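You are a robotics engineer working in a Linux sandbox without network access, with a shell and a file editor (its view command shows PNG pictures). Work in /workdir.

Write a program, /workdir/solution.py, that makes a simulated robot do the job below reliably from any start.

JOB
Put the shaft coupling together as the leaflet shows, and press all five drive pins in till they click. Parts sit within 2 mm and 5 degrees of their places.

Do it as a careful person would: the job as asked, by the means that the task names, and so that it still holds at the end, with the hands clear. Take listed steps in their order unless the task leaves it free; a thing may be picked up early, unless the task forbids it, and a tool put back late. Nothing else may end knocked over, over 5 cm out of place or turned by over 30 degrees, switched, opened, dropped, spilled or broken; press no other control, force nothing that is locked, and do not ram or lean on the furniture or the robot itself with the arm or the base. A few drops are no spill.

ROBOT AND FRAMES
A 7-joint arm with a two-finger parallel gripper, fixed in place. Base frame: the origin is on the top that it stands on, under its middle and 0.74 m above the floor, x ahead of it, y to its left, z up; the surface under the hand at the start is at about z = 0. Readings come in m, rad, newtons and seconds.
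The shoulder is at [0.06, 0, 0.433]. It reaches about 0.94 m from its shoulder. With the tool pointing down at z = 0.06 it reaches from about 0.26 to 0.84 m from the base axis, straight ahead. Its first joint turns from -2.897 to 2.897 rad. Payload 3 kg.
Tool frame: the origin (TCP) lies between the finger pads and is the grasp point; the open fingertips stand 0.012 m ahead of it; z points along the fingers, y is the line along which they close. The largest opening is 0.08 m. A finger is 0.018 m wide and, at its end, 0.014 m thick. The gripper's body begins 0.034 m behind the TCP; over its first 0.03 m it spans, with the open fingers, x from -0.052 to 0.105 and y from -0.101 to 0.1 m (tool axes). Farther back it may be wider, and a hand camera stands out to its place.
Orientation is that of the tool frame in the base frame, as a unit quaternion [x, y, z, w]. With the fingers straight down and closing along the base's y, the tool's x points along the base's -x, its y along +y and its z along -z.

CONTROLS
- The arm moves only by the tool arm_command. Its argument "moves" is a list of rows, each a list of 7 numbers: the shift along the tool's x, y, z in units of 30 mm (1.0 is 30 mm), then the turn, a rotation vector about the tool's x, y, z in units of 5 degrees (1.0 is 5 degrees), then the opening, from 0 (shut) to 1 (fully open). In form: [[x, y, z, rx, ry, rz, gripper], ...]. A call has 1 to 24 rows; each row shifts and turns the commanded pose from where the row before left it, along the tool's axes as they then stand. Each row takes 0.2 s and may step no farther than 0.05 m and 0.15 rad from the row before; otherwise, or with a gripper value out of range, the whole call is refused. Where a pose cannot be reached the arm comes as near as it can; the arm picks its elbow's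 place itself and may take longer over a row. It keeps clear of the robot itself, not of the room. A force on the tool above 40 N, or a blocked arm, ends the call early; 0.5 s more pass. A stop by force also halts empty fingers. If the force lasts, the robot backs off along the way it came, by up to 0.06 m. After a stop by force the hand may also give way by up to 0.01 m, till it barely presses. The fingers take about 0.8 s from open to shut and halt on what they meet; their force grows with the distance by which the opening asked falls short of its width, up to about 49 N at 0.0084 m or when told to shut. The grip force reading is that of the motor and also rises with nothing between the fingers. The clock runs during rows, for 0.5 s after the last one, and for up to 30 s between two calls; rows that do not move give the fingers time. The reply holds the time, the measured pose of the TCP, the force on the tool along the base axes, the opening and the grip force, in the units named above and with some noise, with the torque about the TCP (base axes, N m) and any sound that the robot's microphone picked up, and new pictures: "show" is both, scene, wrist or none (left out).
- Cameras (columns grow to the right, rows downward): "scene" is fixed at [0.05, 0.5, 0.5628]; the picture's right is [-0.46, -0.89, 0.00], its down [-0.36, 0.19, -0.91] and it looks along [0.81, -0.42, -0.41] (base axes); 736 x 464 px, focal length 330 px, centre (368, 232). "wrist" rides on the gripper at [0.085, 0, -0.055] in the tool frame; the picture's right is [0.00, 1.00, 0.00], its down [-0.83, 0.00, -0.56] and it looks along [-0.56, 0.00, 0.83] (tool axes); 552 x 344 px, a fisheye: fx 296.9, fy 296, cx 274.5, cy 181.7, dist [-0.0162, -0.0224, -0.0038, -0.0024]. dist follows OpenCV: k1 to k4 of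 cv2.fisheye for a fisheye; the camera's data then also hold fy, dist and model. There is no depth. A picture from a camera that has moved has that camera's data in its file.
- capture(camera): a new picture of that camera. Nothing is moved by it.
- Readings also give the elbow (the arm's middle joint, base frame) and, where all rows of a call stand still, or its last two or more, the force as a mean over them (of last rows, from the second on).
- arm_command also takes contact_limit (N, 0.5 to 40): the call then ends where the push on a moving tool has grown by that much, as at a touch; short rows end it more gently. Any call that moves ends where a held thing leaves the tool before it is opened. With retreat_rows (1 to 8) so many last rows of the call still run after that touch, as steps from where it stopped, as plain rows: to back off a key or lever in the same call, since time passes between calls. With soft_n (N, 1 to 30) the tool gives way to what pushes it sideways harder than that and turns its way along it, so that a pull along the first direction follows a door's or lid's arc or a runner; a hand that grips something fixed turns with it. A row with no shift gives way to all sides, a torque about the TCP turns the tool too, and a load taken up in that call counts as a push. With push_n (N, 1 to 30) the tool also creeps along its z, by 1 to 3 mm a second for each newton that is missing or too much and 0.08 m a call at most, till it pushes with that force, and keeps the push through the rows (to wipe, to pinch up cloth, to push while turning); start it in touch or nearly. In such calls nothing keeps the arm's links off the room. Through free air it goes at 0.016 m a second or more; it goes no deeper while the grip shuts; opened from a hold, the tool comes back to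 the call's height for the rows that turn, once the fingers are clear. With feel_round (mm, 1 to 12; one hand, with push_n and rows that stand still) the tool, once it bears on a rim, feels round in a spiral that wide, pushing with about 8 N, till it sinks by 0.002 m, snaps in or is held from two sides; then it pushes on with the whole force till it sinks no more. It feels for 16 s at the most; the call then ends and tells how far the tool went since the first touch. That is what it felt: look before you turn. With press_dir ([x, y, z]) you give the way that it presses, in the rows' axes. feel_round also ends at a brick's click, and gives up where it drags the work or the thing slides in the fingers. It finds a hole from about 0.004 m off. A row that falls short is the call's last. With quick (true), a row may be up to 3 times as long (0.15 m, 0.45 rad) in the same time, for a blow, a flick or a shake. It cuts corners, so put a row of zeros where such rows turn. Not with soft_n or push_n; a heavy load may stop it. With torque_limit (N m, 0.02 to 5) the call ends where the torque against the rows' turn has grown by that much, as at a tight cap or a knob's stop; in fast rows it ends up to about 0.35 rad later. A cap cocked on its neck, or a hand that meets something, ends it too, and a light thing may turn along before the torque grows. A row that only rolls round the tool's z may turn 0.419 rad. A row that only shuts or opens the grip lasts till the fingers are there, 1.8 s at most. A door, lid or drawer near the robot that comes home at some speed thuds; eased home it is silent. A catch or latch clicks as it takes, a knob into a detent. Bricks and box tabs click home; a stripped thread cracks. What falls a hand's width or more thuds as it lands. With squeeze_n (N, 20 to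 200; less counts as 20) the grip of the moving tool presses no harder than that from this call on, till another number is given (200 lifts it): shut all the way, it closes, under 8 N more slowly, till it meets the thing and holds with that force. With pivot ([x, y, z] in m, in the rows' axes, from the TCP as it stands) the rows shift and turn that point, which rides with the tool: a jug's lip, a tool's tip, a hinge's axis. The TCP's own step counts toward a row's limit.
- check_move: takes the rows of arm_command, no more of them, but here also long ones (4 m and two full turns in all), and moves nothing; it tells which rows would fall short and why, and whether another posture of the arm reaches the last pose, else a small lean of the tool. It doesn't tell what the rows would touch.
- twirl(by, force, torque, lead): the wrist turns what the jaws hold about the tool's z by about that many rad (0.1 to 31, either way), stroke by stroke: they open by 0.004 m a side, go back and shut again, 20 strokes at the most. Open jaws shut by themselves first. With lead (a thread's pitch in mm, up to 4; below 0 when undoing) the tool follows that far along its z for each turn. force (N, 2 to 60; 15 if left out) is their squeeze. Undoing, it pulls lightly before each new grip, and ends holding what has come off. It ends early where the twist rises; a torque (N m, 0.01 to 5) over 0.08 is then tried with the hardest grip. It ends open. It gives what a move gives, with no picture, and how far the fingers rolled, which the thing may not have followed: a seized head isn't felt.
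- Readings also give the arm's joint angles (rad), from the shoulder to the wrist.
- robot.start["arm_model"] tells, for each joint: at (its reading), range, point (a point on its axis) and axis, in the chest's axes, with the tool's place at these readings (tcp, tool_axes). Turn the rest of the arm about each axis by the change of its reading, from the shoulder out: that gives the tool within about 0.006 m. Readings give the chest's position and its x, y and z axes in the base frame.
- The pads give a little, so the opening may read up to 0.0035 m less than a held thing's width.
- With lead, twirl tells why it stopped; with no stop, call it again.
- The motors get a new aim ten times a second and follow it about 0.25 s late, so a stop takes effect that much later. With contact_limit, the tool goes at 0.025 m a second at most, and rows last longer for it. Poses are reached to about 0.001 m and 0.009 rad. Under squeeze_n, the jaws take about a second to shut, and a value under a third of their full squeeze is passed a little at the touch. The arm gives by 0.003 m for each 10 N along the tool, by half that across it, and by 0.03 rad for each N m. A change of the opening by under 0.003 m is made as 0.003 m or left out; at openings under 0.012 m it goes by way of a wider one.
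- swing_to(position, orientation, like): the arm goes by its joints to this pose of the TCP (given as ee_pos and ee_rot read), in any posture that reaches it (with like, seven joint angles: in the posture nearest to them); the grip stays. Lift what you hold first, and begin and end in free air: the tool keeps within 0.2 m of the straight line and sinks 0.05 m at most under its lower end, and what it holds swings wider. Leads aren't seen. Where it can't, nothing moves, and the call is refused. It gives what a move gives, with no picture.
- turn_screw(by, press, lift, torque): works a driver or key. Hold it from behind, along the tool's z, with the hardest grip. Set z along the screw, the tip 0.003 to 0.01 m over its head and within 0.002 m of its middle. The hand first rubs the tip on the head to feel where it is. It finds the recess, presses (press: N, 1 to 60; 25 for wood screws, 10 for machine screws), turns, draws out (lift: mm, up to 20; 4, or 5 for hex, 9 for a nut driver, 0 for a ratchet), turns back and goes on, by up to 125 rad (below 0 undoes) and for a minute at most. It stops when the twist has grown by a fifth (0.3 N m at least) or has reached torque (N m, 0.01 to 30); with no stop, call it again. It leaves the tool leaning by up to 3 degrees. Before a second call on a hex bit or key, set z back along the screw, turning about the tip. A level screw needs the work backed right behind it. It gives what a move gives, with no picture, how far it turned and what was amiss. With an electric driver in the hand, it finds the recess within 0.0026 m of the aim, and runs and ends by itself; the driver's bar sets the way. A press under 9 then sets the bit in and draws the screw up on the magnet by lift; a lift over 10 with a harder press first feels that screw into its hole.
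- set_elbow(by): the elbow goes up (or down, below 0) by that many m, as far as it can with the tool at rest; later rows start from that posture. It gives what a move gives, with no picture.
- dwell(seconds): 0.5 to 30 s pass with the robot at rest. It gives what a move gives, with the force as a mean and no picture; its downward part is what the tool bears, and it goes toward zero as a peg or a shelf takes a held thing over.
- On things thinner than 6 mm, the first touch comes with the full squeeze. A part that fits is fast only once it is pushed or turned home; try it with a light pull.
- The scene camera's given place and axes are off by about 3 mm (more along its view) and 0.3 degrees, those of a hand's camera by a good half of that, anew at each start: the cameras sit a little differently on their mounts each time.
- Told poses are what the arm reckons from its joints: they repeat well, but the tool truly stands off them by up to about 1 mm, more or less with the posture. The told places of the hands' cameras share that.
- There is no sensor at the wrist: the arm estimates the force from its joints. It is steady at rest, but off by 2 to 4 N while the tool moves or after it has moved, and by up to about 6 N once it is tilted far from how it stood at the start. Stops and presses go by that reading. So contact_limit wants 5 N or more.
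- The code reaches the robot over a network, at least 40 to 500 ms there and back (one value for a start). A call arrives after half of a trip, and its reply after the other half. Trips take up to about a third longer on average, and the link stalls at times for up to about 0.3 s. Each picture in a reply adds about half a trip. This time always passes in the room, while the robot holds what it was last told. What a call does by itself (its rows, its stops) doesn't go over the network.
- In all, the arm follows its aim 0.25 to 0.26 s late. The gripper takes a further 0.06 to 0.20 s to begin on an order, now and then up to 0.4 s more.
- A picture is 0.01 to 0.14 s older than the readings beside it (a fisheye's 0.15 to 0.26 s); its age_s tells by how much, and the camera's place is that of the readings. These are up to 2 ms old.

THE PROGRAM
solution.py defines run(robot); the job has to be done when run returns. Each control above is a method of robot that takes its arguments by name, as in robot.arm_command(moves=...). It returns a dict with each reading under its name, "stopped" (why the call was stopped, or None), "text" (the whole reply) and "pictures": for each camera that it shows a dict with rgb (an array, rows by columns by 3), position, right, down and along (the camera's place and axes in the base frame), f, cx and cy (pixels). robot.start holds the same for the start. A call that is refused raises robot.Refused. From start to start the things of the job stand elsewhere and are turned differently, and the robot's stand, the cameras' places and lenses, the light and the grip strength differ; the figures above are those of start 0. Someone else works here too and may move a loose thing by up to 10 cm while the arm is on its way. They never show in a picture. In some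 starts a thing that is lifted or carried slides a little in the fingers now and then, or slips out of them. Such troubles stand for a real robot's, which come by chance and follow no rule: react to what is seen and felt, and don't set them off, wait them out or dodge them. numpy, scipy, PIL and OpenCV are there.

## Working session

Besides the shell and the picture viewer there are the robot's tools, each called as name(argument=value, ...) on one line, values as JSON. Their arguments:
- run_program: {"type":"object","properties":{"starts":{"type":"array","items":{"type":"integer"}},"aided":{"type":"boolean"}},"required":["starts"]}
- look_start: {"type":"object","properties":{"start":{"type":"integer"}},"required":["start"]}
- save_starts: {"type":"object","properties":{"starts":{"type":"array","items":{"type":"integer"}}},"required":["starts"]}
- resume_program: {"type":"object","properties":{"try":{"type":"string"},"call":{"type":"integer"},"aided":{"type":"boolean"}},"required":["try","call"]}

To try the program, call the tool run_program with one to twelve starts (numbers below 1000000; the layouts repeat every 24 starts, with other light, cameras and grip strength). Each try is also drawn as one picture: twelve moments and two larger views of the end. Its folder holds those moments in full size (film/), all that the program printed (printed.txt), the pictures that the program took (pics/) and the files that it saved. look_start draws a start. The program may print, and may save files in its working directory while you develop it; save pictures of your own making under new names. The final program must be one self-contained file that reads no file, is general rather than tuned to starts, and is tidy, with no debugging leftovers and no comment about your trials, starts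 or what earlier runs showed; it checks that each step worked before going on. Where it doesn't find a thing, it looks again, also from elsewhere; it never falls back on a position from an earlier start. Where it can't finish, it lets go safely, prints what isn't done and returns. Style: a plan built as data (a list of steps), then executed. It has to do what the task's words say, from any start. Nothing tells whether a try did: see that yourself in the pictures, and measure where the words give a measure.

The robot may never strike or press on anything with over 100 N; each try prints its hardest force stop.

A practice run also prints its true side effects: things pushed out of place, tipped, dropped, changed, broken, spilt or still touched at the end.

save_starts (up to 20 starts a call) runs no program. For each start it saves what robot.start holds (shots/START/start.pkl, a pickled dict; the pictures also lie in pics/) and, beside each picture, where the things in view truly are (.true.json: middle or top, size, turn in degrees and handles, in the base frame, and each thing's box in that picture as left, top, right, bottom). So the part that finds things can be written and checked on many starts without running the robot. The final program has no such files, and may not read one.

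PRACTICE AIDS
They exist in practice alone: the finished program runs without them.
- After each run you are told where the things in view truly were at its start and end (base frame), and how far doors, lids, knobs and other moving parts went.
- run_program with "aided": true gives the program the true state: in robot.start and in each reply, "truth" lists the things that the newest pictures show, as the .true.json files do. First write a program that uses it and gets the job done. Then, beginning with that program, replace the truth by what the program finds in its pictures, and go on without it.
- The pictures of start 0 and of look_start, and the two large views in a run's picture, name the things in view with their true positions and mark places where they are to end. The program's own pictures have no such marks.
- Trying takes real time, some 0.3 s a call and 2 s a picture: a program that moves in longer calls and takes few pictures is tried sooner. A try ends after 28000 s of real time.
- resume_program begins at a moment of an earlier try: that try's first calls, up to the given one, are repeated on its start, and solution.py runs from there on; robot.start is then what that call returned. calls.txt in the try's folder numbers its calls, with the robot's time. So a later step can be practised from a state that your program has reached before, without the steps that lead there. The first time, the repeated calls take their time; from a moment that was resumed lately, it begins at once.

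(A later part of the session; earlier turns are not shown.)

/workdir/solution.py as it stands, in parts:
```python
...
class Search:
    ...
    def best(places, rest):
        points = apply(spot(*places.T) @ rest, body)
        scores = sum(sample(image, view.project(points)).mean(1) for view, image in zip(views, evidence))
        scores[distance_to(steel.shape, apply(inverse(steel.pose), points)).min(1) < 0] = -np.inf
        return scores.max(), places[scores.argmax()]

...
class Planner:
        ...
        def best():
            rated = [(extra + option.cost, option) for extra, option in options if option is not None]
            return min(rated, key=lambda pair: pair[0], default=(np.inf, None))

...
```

run_program(starts=[176,177,178,179,180,181,182,183,184,185,186,187])

```text
start 176: the program ran to its end; ended at 965 s after 580 calls; force stops 0; side effects: none; picture: runs/065_start176/film.png
truly, at the start (base frame, m): steel coupling half middle [0.201, 0.47, 0.023], turned -35.0 degrees; centring plug middle [0.343, 0.221, 0.02], turned 69.0 degrees; alloy coupling half middle [0.219, 0.12, 0.019], turned 148.0 degrees; buffer bush middle [0.458, 0.66, 0.01], turned -29.0 degrees; buffer bush middle [0.436, 0.565, 0.01], turned 42.0 degrees; buffer bush middle [0.307, 0.641, 0.01], turned -96.0 degrees; buffer bush middle [0.342, 0.398, 0.01], turned -71.0 degrees; buffer bush middle [0.488, 0.566, 0.01], turned -110.0 degrees; drive pin middle [0.21, 0.356, 0.008], turned -75.0 degrees; drive pin middle [0.379, 0.581, 0.008], turned 159.0 degrees; drive pin middle [0.427, 0.462, 0.008], turned 28.0 degrees; drive pin middle [0.499, 0.262, 0.008], turned 72.0 degrees; drive pin middle [0.384, 0.024, 0.008], turned -43.0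 degrees; pin block middle [0.43, 0.21, 0.013], turned -90.0 degrees; rust guard aerosol can middle [0.67, -0.1, 0.095], turned -110.0 degrees
truly, at the end (base frame, m): steel coupling half middle [0.201, 0.47, 0.023], turned -36.0 degrees; centring plug middle [0.201, 0.47, 0.048], turned 107.0 degrees; alloy coupling half middle [0.201, 0.47, 0.069], turned -36.0 degrees; drive pin middle [0.188, 0.508, 0.052], turned 96.0 degrees; drive pin middle [0.234, 0.447, 0.052], turned -26.0 degrees; drive pin middle [0.161, 0.47, 0.052], turned 3.0 degrees; drive pin middle [0.233, 0.494, 0.052], turned 43.0 degrees; drive pin middle [0.189, 0.432, 0.052], turned -75.0 degrees; pin block middle [0.43, 0.21, 0.013], turned -90.0 degrees
put bush 4 into a pocket: the arm was stopped: stopped in row 3: the held thing left the tool; the commanded pose is now the measured one
set pin 3 into its hole: the arm was stopped: the held thing left the tool; the commanded pose is now the measured one
The coupling is assembled and all five pins are pressed home.

start 177: the program ran to its end; ended at 757 s after 508 calls; force stops 0; side effects: none; picture: runs/065_start177/film.png
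truly, at the start (base frame, m): steel coupling half middle [0.474, 0.267, 0.023], turned 86.0 degrees; centring plug middle [0.606, 0.179, 0.02], turned -47.0 degrees; alloy coupling half middle [0.868, 0.127, 0.019], turned -114.0 degrees; buffer bush middle [0.411, 0.377, 0.01], turned -46.0 degrees; buffer bush middle [0.21, 0.212, 0.01], turned 22.0 degrees; buffer bush middle [0.305, -0.018, 0.01], turned 77.0 degrees; buffer bush middle [0.213, 0.335, 0.01], turned -97.0 degrees; buffer bush middle [0.277, 0.133, 0.01], turned -154.0 degrees; drive pin middle [0.488, 0.131, 0.008], turned -140.0 degrees; drive pin middle [0.723, 0.187, 0.008], turned -38.0 degrees; drive pin middle [0.627, 0.384, 0.008], turned 84.0 degrees; drive pin middle [0.621, 0.305, 0.008], turned -70.0 degrees; drive pin middle [0.747, 0.267, 0.008], turned 47.0 degrees; shaft coupling leaflet middle [0.469, 0.517, 0.133], turned -1.0 degrees
truly, at the end (base frame, m): steel coupling half middle [0.474, 0.267, 0.023], turned 86.0 degrees; centring plug middle [0.474, 0.267, 0.048], turned -19.0 degrees; alloy coupling half middle [0.474, 0.267, 0.069], turned 86.0 degrees; drive pin middle [0.477, 0.307, 0.052], turned 67.0 degrees; drive pin middle [0.495, 0.233, 0.052], turned -34.0 degrees; drive pin middle [0.437, 0.282, 0.052], turned 158.0 degrees; drive pin middle [0.513, 0.277, 0.052], turned 38.0 degrees; drive pin middle [0.448, 0.237, 0.052], turned -103.0 degrees; shaft coupling leaflet middle [0.469, 0.517, 0.133], turned -1.0 degrees; pin block middle [0.762, 0.344, 0.013], turned 4.0 degrees
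The coupling is assembled and all five pins are pressed home.

start 178: the program ran to its end; ended at 709 s after 472 calls; force stops 0; side effects: none; picture: runs/065_start178/film.png
truly, at the start (base frame, m): steel coupling half middle [0.254, 0.378, 0.023], turned -98.0 degrees; centring plug middle [0.095, 0.382, 0.02], turned -109.0 degrees; alloy coupling half middle [0.243, 0.077, 0.019], turned -9.0 degrees; buffer bush middle [0.393, 0.715, 0.01], turned -163.0 degrees; buffer bush middle [0.318, 0.612, 0.01], turned -132.0 degrees; buffer bush middle [0.283, 0.727, 0.01], turned 85.0 degrees; buffer bush middle [0.163, 0.655, 0.01], turned -84.0 degrees; buffer bush middle [0.054, 0.597, 0.01], turned 144.0 degrees; drive pin middle [0.395, 0.556, 0.008], turned -74.0 degrees; drive pin middle [0.456, 0.326, 0.008], turned -29.0 degrees; drive pin middle [0.473, 0.184, 0.008], turned -102.0 degrees; drive pin middle [0.414, 0.377, 0.008], turned 167.0 degrees; drive pin middle [0.437, 0.077, 0.008], turned -10.0 degrees; shaft coupling leaflet middle [0.579, 0.45, 0.133], turned -90.0 degrees; pin block middle [0.38, 0.21, 0.013], turned -90.0 degrees
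truly, at the end (base frame, m): steel coupling half middle [0.254, 0.378, 0.023], turned -98.0 degrees; centring plug middle [0.254, 0.378, 0.048], turned -128.0 degrees; alloy coupling half middle [0.254, 0.379, 0.069], turned -98.0 degrees; drive pin middle [0.235, 0.414, 0.052], turned 92.0 degrees; drive pin middle [0.248, 0.339, 0.052], turned -90.0 degrees; drive pin middle [0.215, 0.372, 0.052], turned 175.0 degrees; drive pin middle [0.29, 0.361, 0.052], turned -14.0 degrees; drive pin middle [0.282, 0.407, 0.052], turned 55.0 degrees; pin block middle [0.38, 0.21, 0.013], turned -90.0 degrees; shaft coupling leaflet middle [0.579, 0.45, 0.133], turned -90.0 degrees
The coupling is assembled and all five pins are pressed home.

start 179: the program ran to its end; ended at 756 s after 483 calls; force stops 0; side effects: none; picture: runs/065_start179/film.png
truly, at the start (base frame, m): steel coupling half middle [0.179, 0.431, 0.023], turned 89.0 degrees; centring plug middle [0.316, 0.288, 0.02], turned -56.0 degrees; alloy coupling half middle [0.232, 0.115, 0.019], turned 38.0 degrees; buffer bush middle [0.31, 0.459, 0.01], turned -143.0 degrees; buffer bush middle [0.365, 0.374, 0.01], turned -75.0 degrees; buffer bush middle [0.295, 0.61, 0.01], turned -106.0 degrees; buffer bush middle [0.4, 0.27, 0.01], turned 174.0 degrees; buffer bush middle [0.185, 0.653, 0.01], turned -139.0 degrees; drive pin middle [0.419, 0.452, 0.008], turned 150.0 degrees; drive pin middle [0.349, -0.083, 0.008], turned -19.0 degrees; drive pin middle [0.137, 0.272, 0.008], turned -177.0 degrees; drive pin middle [0.446, 0.356, 0.008], turned 34.0 degrees; drive pin middle [0.47, -0.056, 0.008], turned 54.0 degrees; shaft coupling leaflet middle [0.579, 0.3,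 0.133], turned -90.0 degrees; pin block middle [0.38, 0.051, 0.013], turned -81.0 degrees
truly, at the end (base frame, m): steel coupling half middle [0.179, 0.431, 0.023], turned 89.0 degrees; centring plug middle [0.179, 0.431, 0.048], turned -46.0 degrees; alloy coupling half middle [0.179, 0.431, 0.069], turned 89.0 degrees; drive pin middle [0.202, 0.398, 0.052], turned -38.0 degrees; drive pin middle [0.217, 0.443, 0.052], turned 7.0 degrees; drive pin middle [0.18, 0.471, 0.052], turned 1.0 degrees; drive pin middle [0.155, 0.399, 0.052], turned 45.0 degrees; drive pin middle [0.141, 0.444, 0.052], turned 128.0 degrees; shaft coupling leaflet middle [0.579, 0.3, 0.133], turned -90.0 degrees
The coupling is assembled and all five pins are pressed home.

start 180: the program ran to its end; ended at 905 s after 465 calls; force stops 1, the hardest at 40 N; side effects: none; picture: runs/065_start180/film.png
truly, at the start (base frame, m): steel coupling half middle [0.278, 0.483, 0.023], turned 12.0 degrees; centring plug middle [0.152, 0.491, 0.02], turned -176.0 degrees; alloy coupling half middle [0.192, 0.232, 0.019], turned -87.0 degrees; buffer bush middle [0.343, 0.696, 0.01], turned -62.0 degrees; buffer bush middle [0.449, 0.495, 0.01], turned 64.0 degrees; buffer bush middle [0.214, 0.743, 0.01], turned -86.0 degrees; buffer bush middle [0.438, 0.546, 0.01], turned 29.0 degrees; buffer bush middle [0.414, 0.412, 0.01], turned -37.0 degrees; drive pin middle [0.505, 0.401, 0.008], turned 17.0 degrees; drive pin middle [0.222, 0.318, 0.008], turned -164.0 degrees; drive pin middle [0.5, 0.11, 0.008], turned 167.0 degrees; drive pin middle [0.472, 0.166, 0.008], turned -4.0 degrees; drive pin middle [0.379, 0.121, 0.008], turned 135.0 degrees;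 pin block middle [0.414, 0.216, 0.013], turned -83.0 degrees
truly, at the end (base frame, m): steel coupling half middle [0.278, 0.483, 0.023], turned 11.0 degrees; centring plug middle [0.278, 0.483, 0.048], turned 176.0 degrees; alloy coupling half middle [0.278, 0.483, 0.069], turned 12.0 degrees; drive pin middle [0.317, 0.491, 0.052], turned 34.0 degrees; drive pin middle [0.242, 0.499, 0.052], turned 111.0 degrees; drive pin middle [0.251, 0.453, 0.052], turned -134.0 degrees; drive pin middle [0.298, 0.448, 0.052], turned -37.0 degrees; drive pin middle [0.283, 0.523, 0.052], turned 74.0 degrees; pin block middle [0.414, 0.216, 0.013], turned -83.0 degrees; shaft coupling leaflet middle [0.634, 0.432, 0.133], turned -91.0 degrees
The coupling is assembled and all five pins are pressed home.

start 181: the program ran to its end; ended at 1042 s after 637 calls; force stops 0; side effects: none; picture: runs/065_start181/film.png
truly, at the start (base frame, m): steel coupling half middle [0.154, 0.718, 0.023], turned 86.0 degrees; centring plug middle [0.214, 0.574, 0.02], turned 143.0 degrees; alloy coupling half middle [0.218, 0.235, 0.019], turned 58.0 degrees; buffer bush middle [0.153, 0.561, 0.01], turned -2.0 degrees; buffer bush middle [0.303, 0.629, 0.01], turned 17.0 degrees; buffer bush middle [0.247, 0.802, 0.01], turned 90.0 degrees; buffer bush middle [0.269, 0.503, 0.01], turned -104.0 degrees; buffer bush middle [0.368, 0.42, 0.01], turned 96.0 degrees; drive pin middle [0.13, 0.488, 0.008], turned 40.0 degrees; drive pin middle [0.358, 0.048, 0.008], turned 14.0 degrees; drive pin middle [0.435, 0.116, 0.008], turned 163.0 degrees; drive pin middle [0.478, 0.184, 0.008], turned -14.0 degrees; drive pin middle [0.333, 0.35, 0.008], turned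 38.0 degrees; pin block middle [0.38, 0.21, 0.013], turned -90.0 degrees
truly, at the end (base frame, m): steel coupling half middle [0.155, 0.718, 0.023], turned 88.0 degrees; centring plug middle [0.155, 0.718, 0.048], turned 150.0 degrees; alloy coupling half middle [0.155, 0.718, 0.069], turned 88.0 degrees; drive pin middle [0.193, 0.729, 0.052], turned -17.0 degrees; drive pin middle [0.177, 0.685, 0.052], turned -54.0 degrees; drive pin middle [0.117, 0.732, 0.052], turned -160.0 degrees; drive pin middle [0.156, 0.758, 0.052], turned -71.0 degrees; drive pin middle [0.13, 0.687, 0.052], turned 53.0 degrees
set pin 2 into its hole: the arm was stopped: the held thing left the tool; the commanded pose is now the measured one
set pin 4 into its hole: the arm was stopped: stopped in row 4: the held thing left the tool; the commanded pose is now the measured one
set pin 4 into its hole: the arm was stopped: stopped in row 3: the held thing left the tool; the commanded pose is now the measured one
The coupling is assembled and all five pins are pressed home.

start 182: the program ran to its end; ended at 859 s after 459 calls; force stops 2, the hardest at 40 N; side effects: none; picture: runs/065_start182/film.png
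truly, at the start (base frame, m): steel coupling half middle [0.39, 0.175, 0.023], turned -17.0 degrees; centring plug middle [0.597, 0.04, 0.02], turned 139.0 degrees; alloy coupling half middle [0.311, -0.125, 0.019], turned -47.0 degrees; buffer bush middle [0.738, 0.273, 0.01], turned -54.0 degrees; buffer bush middle [0.524, 0.01, 0.01], turned 157.0 degrees; buffer bush middle [0.719, 0.131, 0.01], turned 67.0 degrees; buffer bush middle [0.834, 0.319, 0.01], turned 90.0 degrees; buffer bush middle [0.557, 0.252, 0.01], turned -116.0 degrees; drive pin middle [0.566, 0.12, 0.008], turned -45.0 degrees; drive pin middle [0.69, -0.007, 0.008], turned -26.0 degrees; drive pin middle [0.45, -0.044, 0.008], turned -61.0 degrees; drive pin middle [0.431, -0.3, 0.008], turned -78.0 degrees; drive pin middle [0.29, -0.002, 0.008], turned -153.0 degrees
truly, at the end (base frame, m): steel coupling half middle [0.39, 0.175, 0.023], turned -17.0 degrees; centring plug middle [0.39, 0.175, 0.048], turned 162.0 degrees; alloy coupling half middle [0.39, 0.175, 0.069], turned -17.0 degrees; drive pin middle [0.366, 0.207, 0.052], turned 115.0 degrees; drive pin middle [0.391, 0.135, 0.052], turned -69.0 degrees; drive pin middle [0.413, 0.208, 0.052], turned 44.0 degrees; drive pin middle [0.428, 0.164, 0.052], turned 5.0 degrees; drive pin middle [0.352, 0.162, 0.052], turned 23.0 degrees; pin block middle [0.417, -0.191, 0.013], turned -135.0 degrees
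The coupling is assembled and all five pins are pressed home.

start 183: the program ran to its end; ended at 976 s after 490 calls; force stops 0; side effects: none; picture: runs/065_start183/film.png
truly, at the start (base frame, m): steel coupling half middle [0.238, 0.268, 0.023], turned 34.0 degrees; centring plug middle [0.434, 0.321, 0.02], turned -85.0 degrees; alloy coupling half middle [0.305, 0.071, 0.019], turned -102.0 degrees; buffer bush middle [0.295, 0.673, 0.01], turned 136.0 degrees; buffer bush middle [0.33, 0.507, 0.01], turned 5.0 degrees; buffer bush middle [0.341, 0.442, 0.01], turned 153.0 degrees; buffer bush middle [0.5, 0.62, 0.01], turned 26.0 degrees; buffer bush middle [0.413, 0.395, 0.01], turned -1.0 degrees; drive pin middle [0.46, 0.247, 0.008], turned -84.0 degrees; drive pin middle [0.485, 0.143, 0.008], turned -167.0 degrees; drive pin middle [0.393, 0.261, 0.008], turned 131.0 degrees; drive pin middle [0.53, -0.072, 0.008], turned -78.0 degrees; drive pin middle [0.394, -0.132, 0.008], turned -26.0 degrees; pin block middle [0.43, 0.06, 0.013], turned -90.0 degrees; shaft coupling leaflet middle [0.628, 0.343, 0.133], turned -89.0 degrees
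truly, at the end (base frame, m): steel coupling half middle [0.238, 0.268, 0.023], turned 34.0 degrees; centring plug middle [0.238, 0.268, 0.048], turned -61.0 degrees; alloy coupling half middle [0.238, 0.268, 0.069], turned 34.0 degrees; drive pin middle [0.224, 0.231, 0.052], turned 90.0 degrees; drive pin middle [0.271, 0.291, 0.052], turned 56.0 degrees; drive pin middle [0.227, 0.307, 0.052], turned 74.0 degrees; drive pin middle [0.269, 0.243, 0.052], turned -25.0 degrees; drive pin middle [0.198, 0.27, 0.052], turned 46.0 degrees; pin block middle [0.43, 0.06, 0.013], turned -90.0 degrees; shaft coupling leaflet middle [0.628, 0.343, 0.133], turned -89.0 degrees
The coupling is assembled and all five pins are pressed home.

start 184: the program ran to its end; ended at 827 s after 506 calls; force stops 1, the hardest at 40 N; side effects: none; picture: runs/065_start184/film.png
truly, at the start (base frame, m): steel coupling half middle [0.434, 0.06, 0.023], turned -49.0 degrees; centring plug middle [0.646, 0.05, 0.02], turned 140.0 degrees; alloy coupling half middle [0.266, -0.113, 0.019], turned 138.0 degrees; buffer bush middle [0.458, -0.072, 0.01], turned 45.0 degrees; buffer bush middle [0.791, 0.156, 0.01], turned 60.0 degrees; buffer bush middle [0.554, 0.093, 0.01], turned -151.0 degrees; buffer bush middle [0.574, 0.328, 0.01], turned -134.0 degrees; buffer bush middle [0.692, 0.267, 0.01], turned 67.0 degrees; drive pin middle [0.516, -0.176, 0.008], turned -7.0 degrees; drive pin middle [0.506, 0.139, 0.008], turned 124.0 degrees; drive pin middle [0.373, -0.072, 0.008], turned -6.0 degrees; drive pin middle [0.535, -0.111, 0.008], turned -92.0 degrees; drive pin middle [0.332, 0.019, 0.008], turned 0.0 degrees; shaft coupling leaflet middle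 [0.677, -0.212, 0.133], turned -136.0 degrees
truly, at the end (base frame, m): steel coupling half middle [0.434, 0.06, 0.023], turned -50.0 degrees; centring plug middle [0.434, 0.06, 0.048], turned 131.0 degrees; alloy coupling half middle [0.434, 0.06, 0.069], turned -50.0 degrees; drive pin middle [0.412, 0.026, 0.052], turned -131.0 degrees; drive pin middle [0.395, 0.07, 0.052], turned 151.0 degrees; drive pin middle [0.431, 0.1, 0.052], turned 60.0 degrees; drive pin middle [0.459, 0.029, 0.052], turned -39.0 degrees; drive pin middle [0.471, 0.075, 0.052], turned -2.0 degrees; shaft coupling leaflet middle [0.677, -0.212, 0.133], turned -136.0 degrees; pin block middle [0.383, -0.241, 0.013], turned -138.0 degrees
set pin 1 into its hole: the pin doesn't show in its place
The coupling is assembled and all five pins are pressed home.

start 185: the program ran to its end; ended at 815 s after 471 calls; force stops 2, the hardest at 40 N; side effects: none; picture: runs/065_start185/film.png
truly, at the start (base frame, m): steel coupling half middle [0.399, 0.384, 0.023], turned 9.0 degrees; centring plug middle [0.167, 0.331, 0.02], turned 13.0 degrees; alloy coupling half middle [0.246, 0.131, 0.019], turned 99.0 degrees; buffer bush middle [0.303, 0.643, 0.01], turned -86.0 degrees; buffer bush middle [0.403, 0.725, 0.01], turned 109.0 degrees; buffer bush middle [0.2, 0.488, 0.01], turned 124.0 degrees; buffer bush middle [0.446, 0.536, 0.01], turned -82.0 degrees; buffer bush middle [0.266, 0.366, 0.01], turned 24.0 degrees; drive pin middle [0.337, 0.01, 0.008], turned -92.0 degrees; drive pin middle [0.39, -0.017, 0.008], turned -92.0 degrees; drive pin middle [0.507, 0.004, 0.008], turned -64.0 degrees; drive pin middle [0.315, 0.25, 0.008], turned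 -166.0 degrees; drive pin middle [0.497, 0.134, 0.008], turned -37.0 degrees
truly, at the end (base frame, m): steel coupling half middle [0.399, 0.384, 0.023], turned 9.0 degrees; centring plug middle [0.399, 0.384, 0.048], turned 12.0 degrees; alloy coupling half middle [0.399, 0.384, 0.069], turned 9.0 degrees; drive pin middle [0.371, 0.356, 0.052], turned -122.0 degrees; drive pin middle [0.439, 0.391, 0.052], turned 28.0 degrees; drive pin middle [0.418, 0.349, 0.052], turned -38.0 degrees; drive pin middle [0.364, 0.402, 0.052], turned 141.0 degrees; drive pin middle [0.405, 0.424, 0.052], turned 48.0 degrees; shaft coupling leaflet middle [0.614, 0.506, 0.133], turned -86.0 degrees; pin block middle [0.43, 0.16, 0.013], turned -90.0 degrees
The coupling is assembled and all five pins are pressed home.

start 186: the program ran to its end; ended at 1040 s after 523 calls; force stops 1, the hardest at 40 N; side effects: none; picture: runs/065_start186/film.png
truly, at the start (base frame, m): steel coupling half middle [0.226, 0.292, 0.023], turned 138.0 degrees; centring plug middle [0.346, 0.44, 0.02], turned -89.0 degrees; alloy coupling half middle [0.3, -0.064, 0.019], turned 21.0 degrees; buffer bush middle [0.287, 0.457, 0.01], turned 31.0 degrees; buffer bush middle [0.26, 0.589, 0.01], turned 23.0 degrees; buffer bush middle [0.41, 0.619, 0.01], turned 37.0 degrees; buffer bush middle [0.261, 0.661, 0.01], turned -81.0 degrees; buffer bush middle [0.377, 0.72, 0.01], turned 168.0 degrees; drive pin middle [0.459, 0.441, 0.008], turned -120.0 degrees; drive pin middle [0.372, 0.205, 0.008], turned -5.0 degrees; drive pin middle [0.303, 0.07, 0.008], turned 140.0 degrees; drive pin middle [0.473, 0.276, 0.008], turned 5.0 degrees; drive pin middle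 [0.457, -0.053, 0.008], turned -19.0 degrees
truly, at the end (base frame, m): steel coupling half middle [0.226, 0.292, 0.023], turned 138.0 degrees; centring plug middle [0.226, 0.292, 0.048], turned -121.0 degrees; alloy coupling half middle [0.226, 0.292, 0.069], turned 138.0 degrees; drive pin middle [0.234, 0.253, 0.052], turned 103.0 degrees; drive pin middle [0.191, 0.272, 0.052], turned 3.0 degrees; drive pin middle [0.196, 0.319, 0.052], turned 120.0 degrees; drive pin middle [0.242, 0.328, 0.052], turned 69.0 degrees; drive pin middle [0.266, 0.288, 0.052], turned -2.0 degrees; pin block middle [0.446, 0.13, 0.013], turned -87.0 degrees; shaft coupling leaflet middle [0.613, 0.317, 0.133], turned -89.0 degrees
put bush 3 into a pocket: the bush isn't between the fingers
The coupling is assembled and all five pins are pressed home.

start 187: the program ran to its end; ended at 931 s after 595 calls; force stops 0; side effects: none; picture: runs/065_start187/film.png
truly, at the start (base frame, m): steel coupling half middle [0.725, 0.28, 0.023], turned 47.0 degrees; centring plug middle [0.406, 0.105, 0.02], turned -139.0 degrees; alloy coupling half middle [0.291, -0.133, 0.019], turned -25.0 degrees; buffer bush middle [0.602, 0.258, 0.01], turned 95.0 degrees; buffer bush middle [0.626, 0.456, 0.01], turned -9.0 degrees; buffer bush middle [0.669, 0.186, 0.01], turned 172.0 degrees; buffer bush middle [0.582, 0.048, 0.01], turned 98.0 degrees; buffer bush middle [0.846, 0.249, 0.01], turned 16.0 degrees; drive pin middle [0.814, 0.147, 0.008], turned 136.0 degrees; drive pin middle [0.619, -0.011, 0.008], turned -98.0 degrees; drive pin middle [0.552, -0.133, 0.008], turned -152.0 degrees; drive pin middle [0.631, 0.114, 0.008], turned 4.0 degrees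; drive pin middle [0.465, 0.012, 0.008], turned 123.0 degrees
truly, at the end (base frame, m): steel coupling half middle [0.724, 0.281, 0.023], turned 47.0 degrees; centring plug middle [0.725, 0.281, 0.048], turned -81.0 degrees; alloy coupling half middle [0.725, 0.281, 0.069], turned 48.0 degrees; drive pin middle [0.761, 0.264, 0.052], turned -146.0 degrees; drive pin middle [0.685, 0.273, 0.052], turned -142.0 degrees; drive pin middle [0.72, 0.241, 0.052], turned -72.0 degrees; drive pin middle [0.752, 0.31, 0.052], turned -108.0 degrees; drive pin middle [0.705, 0.316, 0.052], turned 126.0 degrees; shaft coupling leaflet middle [0.802, -0.079, 0.133], turned -134.0 degrees
put the plug into the bore: the arm was stopped: stopped in row 1: the held thing left the tool; the commanded pose is now the measured one
set pin 2 into its hole: the arm was stopped: the held thing left the tool; the commanded pose is now the measured one
The coupling is assembled and all five pins are pressed home.
```

```bash
cd /workdir; sed -n 420,900p src/70_job.py
```

```text
        self.arm.set_jaws(SHOVE_OPENING)
        self.hover(stance)
        self.lower(stance.work, (stance.lift, 0.0))
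        stuck = self.arm.move(end, stride=0.003, contact_limit=SHOVE_N)
        self.bench.relocate(self.steel, step @ self.steel.pose)
        self.arm.glide(shift(*-0.3 * step[:3, 3]) @ self.arm.tool, stride=0.004)
        self.withdraw(stance.lift)
        if stuck:
            raise Setback("the coupling doesn't slide")
        self.bench.relocate(self.top, self.fit_half(self.top, self.look_down_on(self.steel, 1)))

    def under_flange(self, thing):
        x, y, z = thing.middle - self.steel.pose[:3, 3]
        return np.hypot(x, y) < 0.06 and z < 0.02

    def uncover(self, kind):
        """Look under the flange for a part of this kind, and push the coupling off it; False if none shows there."""
        views = self.look_down_on(self.steel, 1)
        self.bench.relocate(self.top, self.fit_level(self.top, views, 0.012, 8 * DEG))
        known = [thing for thing in self.bench.things if not self.under_flange(thing) or thing.kind != kind]
        pose = find_under_flange(kind, views + self.look_under(), self.steel, known)
        if pose is None:
            return False
        self.bench.things = known + [Thing(kind, pose)]
        self.shove_off(self.bench.things[-1])
        return True

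    def insert(self, work, way_in, lift, offsets):
        """Lead the held part into its slot, trying beside the aim if it lands on the rim."""
        self.lower(work, [lift, way_in + 0.006])
        for offset in apply(turn(2, heading(work[:3, 1])), offsets):
            aim = shift(*offset) @ work
            self.arm.glide(shift(z=way_in + 0.006) @ aim, stride=0.005)
            self.lower(aim, [way_in + 0.0025])
            self.arm.move(aim, stride=0.0015, contact_limit=INSERT_N)
            self.require_held()
            if self.arm.tool[2, 3] - aim[2, 3] < HANDLING[self.held.kind].short:
                return True
            self.arm.glide(shift(z=0.004) @ self.arm.tool, stride=0.004)
        self.arm.glide(shift(z=lift) @ work)
        return False

    def check_grip(self):
        """See that the part is still held, and how; returns the view."""
        view = self.view()
        self.require_held()
        self.measure_grip(view)
        return view

    def approach(self, stance, slot, spin):
        """Take the held part to its host. The heavy half is carried low and comes in level from the side."""
        run_up = self.planner.run_up(stance, self.held, self.grip) if self.held.kind == "alloy" else None
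        if run_up is not None:
            with suppress(Impasse):
                offset, joints = run_up
                self.travel(joints)
                self.check_grip()
                self.arm.glide(offset @ release_pose(slot, spin, self.grip))
                return
        self.hover(stance)

    def mate(self, stance, slot, spin):
        """Measure both the held part and its host, and bring them together."""
        aside = HANDLING[self.held.kind].aside
        self.approach(stance, slot, spin)
        for look, offsets in enumerate(PROBES):
            if aside or look:
                self.arm.glide(viewpoint(release_pose(slot, spin, self.grip), stance.lift, aside))
            view = self.check_grip()
            self.bench.relocate(slot.host, self.fit_level(slot.host, [view], 0.007, 4 * DEG))
            if self.insert(release_pose(slot, spin, self.grip), entry(slot, self.grip), stance.lift, offsets):
                return
        raise Setback(f"the {self.held.kind} doesn't go in")

    def place(self, stance, slot, spin):
        if slot.host is None:
            self.hover(stance)
            self.lower(stance.work, [stance.lift])
            self.arm.move(shift(z=0.0007) @ stance.work, stride=0.002, contact_limit=INSERT_N)
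            self.require_held()
        else:
            self.mate(stance, slot, spin)
        self.release(slot, spin, stance.lift)

    def bear_down(self, work, force, till_click):
        """Push with a growing force, which is then kept up, till the work pose is reached; False if it isn't."""
        push = 0.0
        for _ in range(45):
            push = self.arm.sink(np.clip((force - push) * 0.00015, -0.001, 0.003))
            clicked = self.arm.clicked
            arrived = self.arm.tool[2, 3] - work[2, 3] < (0.004 if clicked else 0.002)
            if push is None or arrived and (clicked or not till_click) and push > force * (0.4 if clicked else 0.7):
                break
        return arrived

    def push_down(self, thing, seat, force):
        """Push a thing down with the shut fingertips; returns whether it got to its seat."""
        self.arm.set_jaws(0.0)
        top, lift = shift(*seat[:3, 3] + thing.shape.length * UP), thing.pose[2, 3] - seat[2, 3] + 0.008
        rated = [(stance.cost + 3 * abs(tilt), stance) for tilt in np.array([0, 12, -12, 25, -22, 35]) * DEG
                 for stance in self.planner.stances(
                     top @ SPINS @ pointing(tilt) @ shift(0.009 * np.sign(tilt), 0, -0.012), lift, 0.0, thing)]
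        if not rated:
            raise Setback(f"no way to reach the top of the {thing.kind}")
        stance = min(rated, key=lambda pair: pair[0] + 0.05 * np.abs(pair[1].joints - self.arm.joints).sum())[1]
        self.hover(stance)
        host = self.fit_level(thing.host, [self.view()], 0.004, 3 * DEG)
        work = shift(*(host - thing.host.pose)[:2, 3]) @ stance.work
        self.bench.relocate(thing.host, host)
        self.arm.clicked, till_click = False, thing.kind == "pin"
        for _ in range(3):
            self.lower(work, (lift, lift - 0.004))
            seated = self.bear_down(work, force, till_click)
            self.arm.glide(shift(z=lift) @ self.arm.tool, stride=0.008)
            if seated and (self.arm.clicked or not till_click):
                break
        if seated:
            thing.pose = shift(z=seat[2, 3] - thing.slot.pose[2, 3]) @ thing.slot.pose
        else:
            self.planner.barred.append(stance.work)
        self.arm.glide(stance.hover)
        return seated

    # --- Steps -------------------------------------------------------------------------------

    def open_slots(self, kind):
        if kind == "bush":
            slots = [Slot(shift(x, y, POCKET_FLOOR), self.steel, hole, STEEL_TOP - POCKET_FLOOR)
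                     for hole, (x, y) in enumerate(BOLT_CIRCLE)]
        elif kind == "pin":
            slots = [Slot(shift(x, y, PIN_LOOSE), self.top, hole, FLANGE - PIN_LOOSE, HUB_LIFT)
                     for hole, (x, y) in enumerate(BOLT_CIRCLE)]
        else:
            slots = [Slot(shift(z=STEEL_TOP - SPIGOT if kind == "plug" else COLLAR_TOP), self.steel, 0, SPIGOT)]
        taken = [thing.slot.hole for thing in self.bench.all(kind) if thing.done]
        return [slot for slot in slots if slot.hole not in taken]

    def hardest_first(self, slots):
        """Pin holes in the order of filling: those that a leaning hand reaches well stay free the longest."""
        pin = Thing("pin", laid_down("pin"))
        rated = self.planner.places(pin, standing_grips(pin)[0][1], slots)
        return sorted(slots, key=lambda slot: -min((s.cost for s, at, _ in rated if at is slot), default=np.inf))

    def aims(self, part):
        """The slots that a part may go to next, and those in which it may be stood up on its way."""
        slots = self.open_slots(part.kind)
        if part.kind != "pin":
            return slots, []
        # Till a pin holds the alloy half, drawing one out could lift it: so the first has a choice of holes.
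        order, choice = self.hardest_first(slots), 1 if self.pressed else len(slots) - 1
        its_own = [slot for slot in order[:choice] if part.slot and part.slot.hole == slot.hole]
        return its_own or order[:choice], order[choice:]

    def make_room(self):
        """Move away the pins that would be hard to get at beside the finished coupling."""
        later = Planner(self.bench.plus(Thing("alloy", self.open_slots("alloy")[0].pose)), self.arm)
        for pin in self.bench.all("pin"):
            for _ in range(3):
                awkward = later.awkwardness(pin) if gap(pin.pose, self.steel.pose)[0] < 0.25 else 0.0
                if awkward < 3.5 or awkward < self.planner.awkwardness(pin) + 1.0:
                    break
                transfer = self.planner.transfer([pin], self.planner.stopovers(pin, lying=True))
                if transfer is not None and self.pick(transfer):
                    self.place(transfer.place, transfer.slot, transfer.spin)

    def seat(self, kind, count):
        """Bring parts of this kind into their places until so many are there."""
        for _ in range(10):
            waiting = [thing for thing in self.bench.all(kind) if not thing.done]
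            if len(self.bench.all(kind)) - len(waiting) >= count:
                return
            if kind in ("bush", "pin") and all(map(self.under_flange, waiting)) and self.uncover(kind):
                continue
            if not waiting:
                raise Setback(f"no {kind} in sight")
            # Parts that are on the coupling already come first: they are in the way of the others.
            waiting = [part for part in waiting if part.floor] or [part for part in waiting if part.slot] or waiting
            goals, halfway = self.aims(waiting[0])
            if kind == "alloy":
                views = self.look_down_on(waiting[0], 2 if waiting[0].floor else 1)
                waiting[0].pose = self.fit_half(waiting[0], views)
                self.turn_to_keyway(waiting[0], views)
            transfer = self.planner.next_transfer(waiting, goals, halfway)
            if transfer is None:
                if self.planner.awkwardness(waiting[0]) < np.inf or waiting[0].slot:
                    raise Setback(f"no way to take a {kind} to its place")
                self.set_free(waiting[0])
            elif kind == "pin" and transfer.thing.slot and transfer.thing.slot.hole == transfer.slot.hole:
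                self.straighten(transfer)
            elif self.pick(transfer):
                self.place(transfer.place, transfer.slot, transfer.spin)
                if transfer.slot in goals:
                    self.check_seat(transfer.thing, [self.view()])
        raise Setback(f"the {kind} doesn't get to its place")

    def check_seat(self, thing, views):
        """Count the thing as done if it sits as it should, or a push gets it there; else it will be set again."""
        seat, pose = thing.slot.pose, self.fit_seated(thing, views)
        if thing.kind == "alloy":
            seen = replace(thing, pose=pose)
            thing.done = (gap(pose, seat)[0] < 0.002 and abs(wrap(seen.yaw - thing.yaw)) < 1.2 * DEG
                          and abs(bolt_circle_turn(seen, views)) < 5 * DEG and keyway(seen, views) in (0, None))
            thing.pose = spot(*pose[:2, 3], seen.yaw, seat[2, 3]) if thing.done else pose
        elif thing.kind != "pin" and pose[2, 3] - seat[2, 3] > 0.003:
            thing.pose = pose
            thing.done = self.push_down(thing, seat, NUDGE_N)
        else:
            thing.pose, thing.done = seat, True

    def press(self, count):
        """Press pins home until so many have clicked."""
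        while len(self.pressed) < count:
            self.seat("alloy", 1)
            self.seat("pin", len(self.pressed) + 1)
            pin = next(pin for pin in self.bench.all("pin") if pin.done and pin not in self.pressed)
            if not self.push_down(pin, shift(z=PIN_HOME - PIN_LOOSE) @ pin.slot.pose, PRESS_N):
                self.balks += 1
                if not self.pressed and self.balks % 2 == 0:    # there may be no bush under the hole: start over
                    self.take_off(pin)
                    self.take_off(self.top)
                raise Setback("the pin doesn't click home")
            self.pressed.append(pin)
            if not self.arm.clicked:
                print(f"Pin {len(self.pressed)} is all the way down, but three full pushes brought no click.")

    def look_over(self):
        """See that every pin's head shows where it is when pressed home; the hub may hide it from one side."""
        views = self.look_down_on(self.steel, 2)
        for pin in self.pressed:
            if max(self.best_fit(pin, [view], [pin.pose], 0.002, 0.0)[1] for view in views) < CERTAIN:
                raise Setback("a pin doesn't show in its hole")

    def move_clear(self):
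        self.arm.glide(shift(z=0.08) @ self.arm.tool)

    # --- When a step fails -------------------------------------------------------------------

    def let_go(self):
        """Get the hand off the work, and set down whatever it holds on a free spot."""
        if self.held is not None and not self.holding():
            self.arm.set_jaws(self.grip.opening)
            self.held = None
        thing = self.held
        self.arm.move(shift(z=0.03) @ self.arm.tool, stride=0.008)
        if thing is not None:
            thing.pose = self.arm.tool @ inverse(self.grip.pose)
            upright, lying = np.eye(4), laid_down(thing.kind)
            for rest in {"alloy": [upright], "pin": [lying, TOPPLING]}.get(thing.kind, [upright, lying]):
                options = self.planner.places(thing, self.grip, self.planner.bench_slots(thing, rest))
                if options:
                    self.place(*options[0])
                    return
            raise Setback(f"no place to set the {thing.kind} down")

    def take_off(self, thing):
        """Take a part out of its slot again and set it down on the bench."""
        for _ in range(3):
            transfer = self.planner.transfer([thing], [thing.slot])
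            if transfer is not None and self.pick(transfer):
                self.let_go()
                return
        raise Setback(f"no way to take the {thing.kind} off again")

    def take_stock(self, kind, views):
        """See afresh which of the open slots for a kind hold a part."""
        self.bench.things = [thing for thing in self.bench.things if thing.kind != kind or thing.done]
        stock = []
        for thing in (Thing(kind, slot.pose, slot) for slot in self.open_slots(kind)):
            with suppress(Setback):
                thing.pose = self.fit_seated(thing, views, LIKELY)
                stock.append(thing)
        self.bench.things += stock
        return stock

    def recover(self):
        """Put down what is held, and find out anew where everything is."""
        self.let_go()
        self.survey()
        views, due = self.look_down_on(self.steel, 2), self.due
        strays = [alloy for alloy in self.bench.all("alloy") if not alloy.done]
        if all(gap(alloy.pose, self.steel.pose)[0] > 0.125 for alloy in strays):    # else it hides the steel half
            self.bench.relocate(self.top, self.fit_half(self.top, views))
        stock = self.take_stock(due, views)
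        self.read_map()
        if due == "pin" and self.missing(due):
            self.search_bore(views)
        for stand in [self.top] + self.bench.all("block"):
            self.search_on_top_of(stand, due)
        for thing in stock if due in ("bush", "plug") else []:
            self.check_seat(thing, views)


@dataclass
class Step:
    words: str
    action: callable
    arguments: tuple = ()


PLAN = [
    Step("map the bench", Job.survey),
    Step("measure the steel half and its keyway", Job.study_steel),
    Step("move away pins that the coupling would hem in", Job.make_room),
    *[Step(f"put bush {n} into a pocket", Job.seat, ("bush", n)) for n in range(1, 6)],
    Step("put the plug into the bore", Job.seat, ("plug", 1)),
    Step("put the alloy half on, keyway over keyway", Job.seat, ("alloy", 1)),
    *[step for n in range(1, 6) for step in (Step(f"set pin {n} into its hole", Job.seat, ("pin", n)),
                                             Step(f"press pin {n} till it clicks", Job.press, (n,)))],
    Step("look the coupling over", Job.look_over),
    Step("move clear", Job.move_clear),
]
ATTEMPTS = 12


def carry_out(job, step):
    for attempt in range(ATTEMPTS):
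        try:
            if attempt:
                job.recover()
            step.action(job, *step.arguments)
            return True
        except Setback as setback:
            print(f"{step.words}: {setback}")
    return False


def run(robot):
    job = Job(robot)
    for index, step in enumerate(PLAN):
        if not carry_out(job, step):
            with suppress(Setback):
                job.let_go()
                job.arm.glide(shift(z=0.08) @ job.arm.tool)
            print("Not done: " + "; ".join(step.words for step in PLAN[index:]))
            return
    print("The coupling is assembled and all five pins are pressed home.")
```

```bash
cd /workdir; ls runs/065_start186 | head; ls runs/065_start186/pics | tail -4; sed -n 1,6p runs/065_start186/calls.txt | cut -c1-260; echo ...; for r in runs/064_start* runs/065_start*; do grep -n -i -E "force on the tool|above 40|stopped by force|force stop" $r/calls.txt | cut -c1-260 | sed "s|^|$r: |"; done | head -20; echo; grep -c "left the tool" runs/064_start*/printed.txt runs/065_start*/printed.txt | awk -F: '{s+=$2; if($2>0)n++} END{print s, n}'
```

```text
calls.txt
film
film.png
pics
printed.txt
solution.py
574_wrist.json
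574_wrist.png
578_wrist.json
578_wrist.png
1 0.9 s arm_command
2 3.8 s swing_to
3 7.3 s swing_to
4 9.3 s arm_command
5 11.9 s swing_to
6 13.0 s arm_command
...

17 8
```

```bash
cd /workdir; cat runs/065_start186/pics/$(ls runs/065_start186/pics | grep json | tail -1) | head -c 900; echo; ls runs/065_start186/pics | wc -l; ls runs/065_start186/film
```

```text
{"position": [0.2038, 0.2567, 0.2472], "right": [-0.8661, 0.4999, 0.0013], "down": [0.4783, 0.8277, 0.2936], "along": [0.1457, 0.2549, -0.956], "f": 296.9, "cx": 274.5, "cy": 181.7, "fy": 296.0, "dist": [-0.0162, -0.0224, -0.0038, -0.0024], "model": "fisheye", "age_s": 0.186}
146
00_0s.png
01_42s.png
02_83s.png
03_121s.png
04_171s.png
05_245s.png
06_344s.png
07_474s.png
08_651s.png
09_763s.png
10_895s.png
11_1040s.png
```

```bash
cd /workdir/dev; export OMP_NUM_THREADS=1; cat > final_sheet.py <<'EOF'
import json, glob, numpy as np, cv2
S={176:(0.201,0.47,-36),177:(0.474,0.267,86),178:(0.254,0.378,-98),179:(0.179,0.431,89),180:(0.278,0.483,11),181:(0.155,0.718,88),
182:(0.39,0.175,-17),183:(0.238,0.268,34),184:(0.434,0.06,-50),185:(0.399,0.384,9),186:(0.226,0.292,138),187:(0.724,0.281,47)}
def proj(c,P):
    R=np.array([c['right'],c['down'],c['along']]); l=(np.atleast_2d(P)-c['position'])@R.T
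    r=np.hypot(l[:,0],l[:,1]); t=np.arctan2(r,l[:,2]); k=c['dist']
    d=t*(1+k[0]*t**2+k[1]*t**4+k[2]*t**6+k[3]*t**8)
    return np.stack([c['cx']+c['f']*d*l[:,0]/r,c['cy']+c['fy']*d*l[:,1]/r],-1)
def crop(f,c,x,y):
    im=cv2.imread(f); u,v=proj(c,[x,y,0.055])[0]; h=int(0.075*297/np.linalg.norm(np.array(c['position'])-[x,y,0.055]))
    return cv2.resize(cv2.getRectSubPix(im,(2*h,2*h),(float(u),float(v))),(210,210),interpolation=cv2.INTER_CUBIC)
A,B=[],[]
for s,(x,y,yaw) in S.items():
    fs=sorted(glob.glob(f'../runs/065_start{s}/pics/*_wrist.png')); best=(-1,None,None)
    a=np.radians(yaw+72*np.arange(5)); b=np.linspace(0,6.28,8,endpoint=False)
    P=np.array([[x+.04*np.cos(i)+.0085*np.cos(j),y+.04*np.sin(i)+.0085*np.sin(j),.05] for i in a for j in b])
    for n,f in enumerate(fs):
        c=json.load(open(f[:-3]+'json'))
        if np.linalg.norm(np.array(c['position'])-[x,y,.05])>0.26: continue
        p=proj(c,np.vstack([P,[x,y,0.068]])).round().astype(int)
        if p.min()<0 or p[:,0].max()>551 or p[:,1].max()>343: continue
        px=cv2.imread(f)[p[:,1],p[:,0]].astype(float)+3
        sc=(px[:-1,2]/px[:-1,1]>1.5).mean()+0.4*(px[-1,1]/px[-1,0]>1.7 and px[-1,1]>90)
        if sc>best[0]: best=(sc,f,c)
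    t=crop(best[1],best[2],x,y); cv2.putText(t,str(s),(3,16),0,.55,(255,255,255),2); A.append(t)
    B.append(crop(fs[-1],json.load(open(fs[-1][:-3]+'json')),x,y))
cv2.imwrite('pics/final_sheet.png',np.vstack([np.hstack(A[:6]),np.hstack(B[:6]),np.hstack(A[6:]),np.hstack(B[6:])]))
EOF
python final_sheet.py; cd ..; md5sum solution.py runs/065_start187/solution.py runs/064_start164/solution.py; grep -h -v "^The coupling" runs/064_start*/printed.txt runs/065_start*/printed.txt | sed -E 's/: the arm was stopped.*left the tool.*/: SLIP/; s/[0-9]//' | sort | uniq -c; sed -n '/^class Arm/,/def swing/p' solution.py | head -120
```

```text
b058c43de30b5ed7d4ab77691567b27f  solution.py
b058c43de30b5ed7d4ab77691567b27f  runs/065_start187/solution.py
b058c43de30b5ed7d4ab77691567b27f  runs/064_start164/solution.py
      3 put bush  into a pocket: SLIP
      1 put bush  into a pocket: the bush isn't between the fingers
      1 put the plug into the bore: SLIP
     13 set pin  into its hole: SLIP
      1 set pin  into its hole: the pin doesn't go in
      1 set pin  into its hole: the pin doesn't show in its place
class Arm:
    """The robot's controls, in terms of tool poses."""

    def __init__(self, robot):
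        self.robot, self.reading = robot, robot.start
        self.jaws, self.clicked = min(self.opening / FULL_OPENING, 1.0), False

    @property
    def tool(self):
        pose = shift(*self.reading["ee_pos"])
        pose[:3, :3] = Rotation.from_quat(self.reading["ee_rot"]).as_matrix()
        return pose

    @property
    def joints(self):
        return np.array(self.reading["joint angles"])

    @property
    def opening(self):
        return self.reading["opening"]

    def call(self, control, **arguments):
        """Use a control; returns why it stopped early, if it did."""
        try:
            self.reading = getattr(self.robot, control)(**arguments)
        except self.robot.Refused as refusal:
            raise Refusal(f"{control} was refused: {refusal}") from None
        self.clicked |= any("heard" in line and "snap" in line for line in self.reading["text"].splitlines())
        return self.reading["stopped"]

    def rows(self, goal, stride):
        """Rows along the straight line from the measured pose to the goal."""
        change = inverse(self.tool) @ goal
        spin = Rotation.from_matrix(change[:3, :3]).as_rotvec()
        count = int(max(np.linalg.norm(change[:3, 3]) / stride, np.linalg.norm(spin) / 0.1)) + 1
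        steps = Rotation.from_rotvec(-np.outer(np.arange(count), spin) / count).apply(change[:3, 3] / count)
        return [[*(step / 0.03).tolist(), *(spin / count / (5 * DEG)).tolist(), self.jaws] for step in steps]

    def move(self, goal, stride=0.015, **options):
        """Go straight to the goal; returns why it stopped early, if it did."""
        rows = self.rows(goal, stride)
        for first in range(0, len(rows), 24):
            if self.call("arm_command", moves=rows[first:first + 24], **options):
                break
        return self.reading["stopped"]

    def glide(self, goal, **options):
        """Go straight to the goal through what should be free air."""
        if self.move(goal, **options):
            raise Setback(f"the arm was stopped: {self.reading['stopped']}")

    def swing(self, goal, joints):
```

View /workdir/dev/pics/final_sheet.png

```text
The path /workdir/dev/pics/final_sheet.png does not exist. Please provide a valid path.
```

```bash
cd /workdir/dev; ls -d pics ../pics 2>&1; export OMP_NUM_THREADS=1; sed -i "s|'pics/final_sheet.png'|'/workdir/dev/final_sheet.png'|" final_sheet.py; python final_sheet.py; ls -la final_sheet.png
```

```text
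ls: cannot access 'pics': No such file or directory
../pics
-rw-r--r-- 1 agent agent 1417832 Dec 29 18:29 final_sheet.png
```

View /workdir/dev/final_sheet.png

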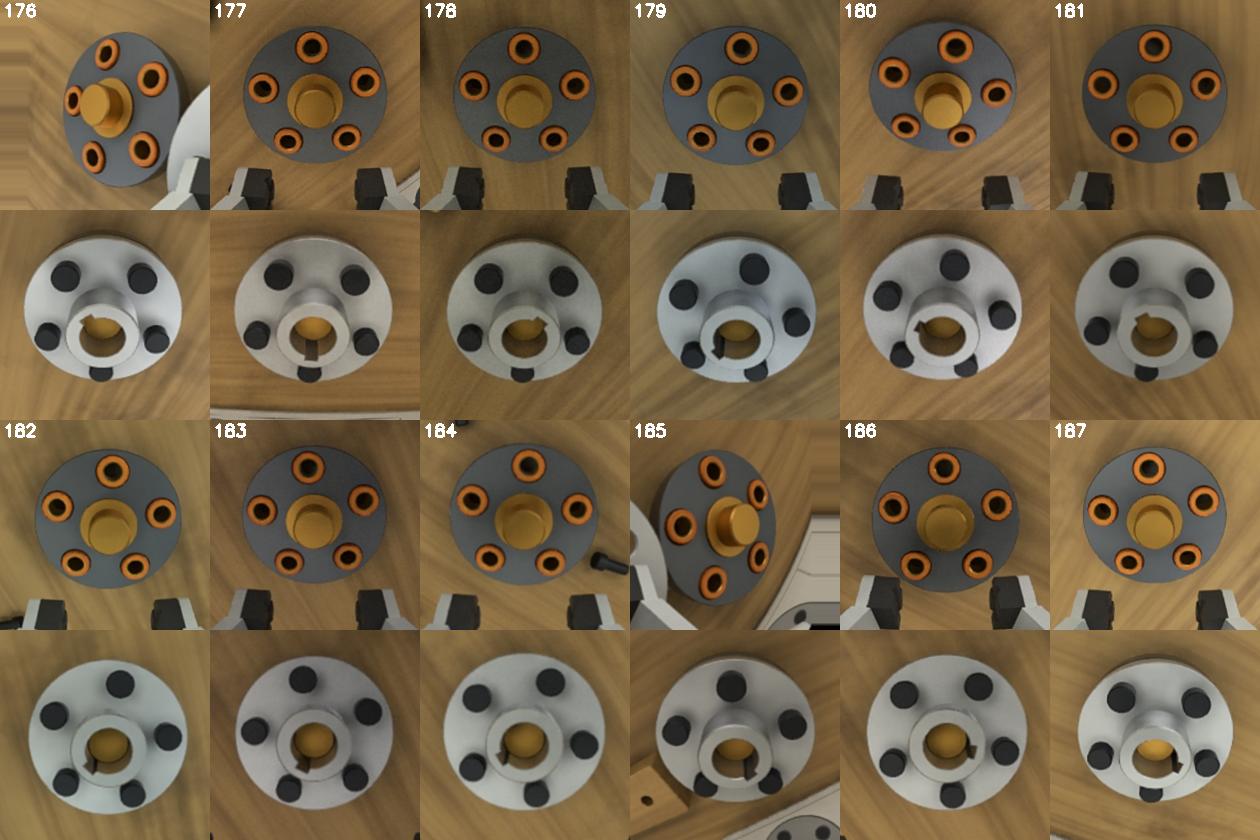

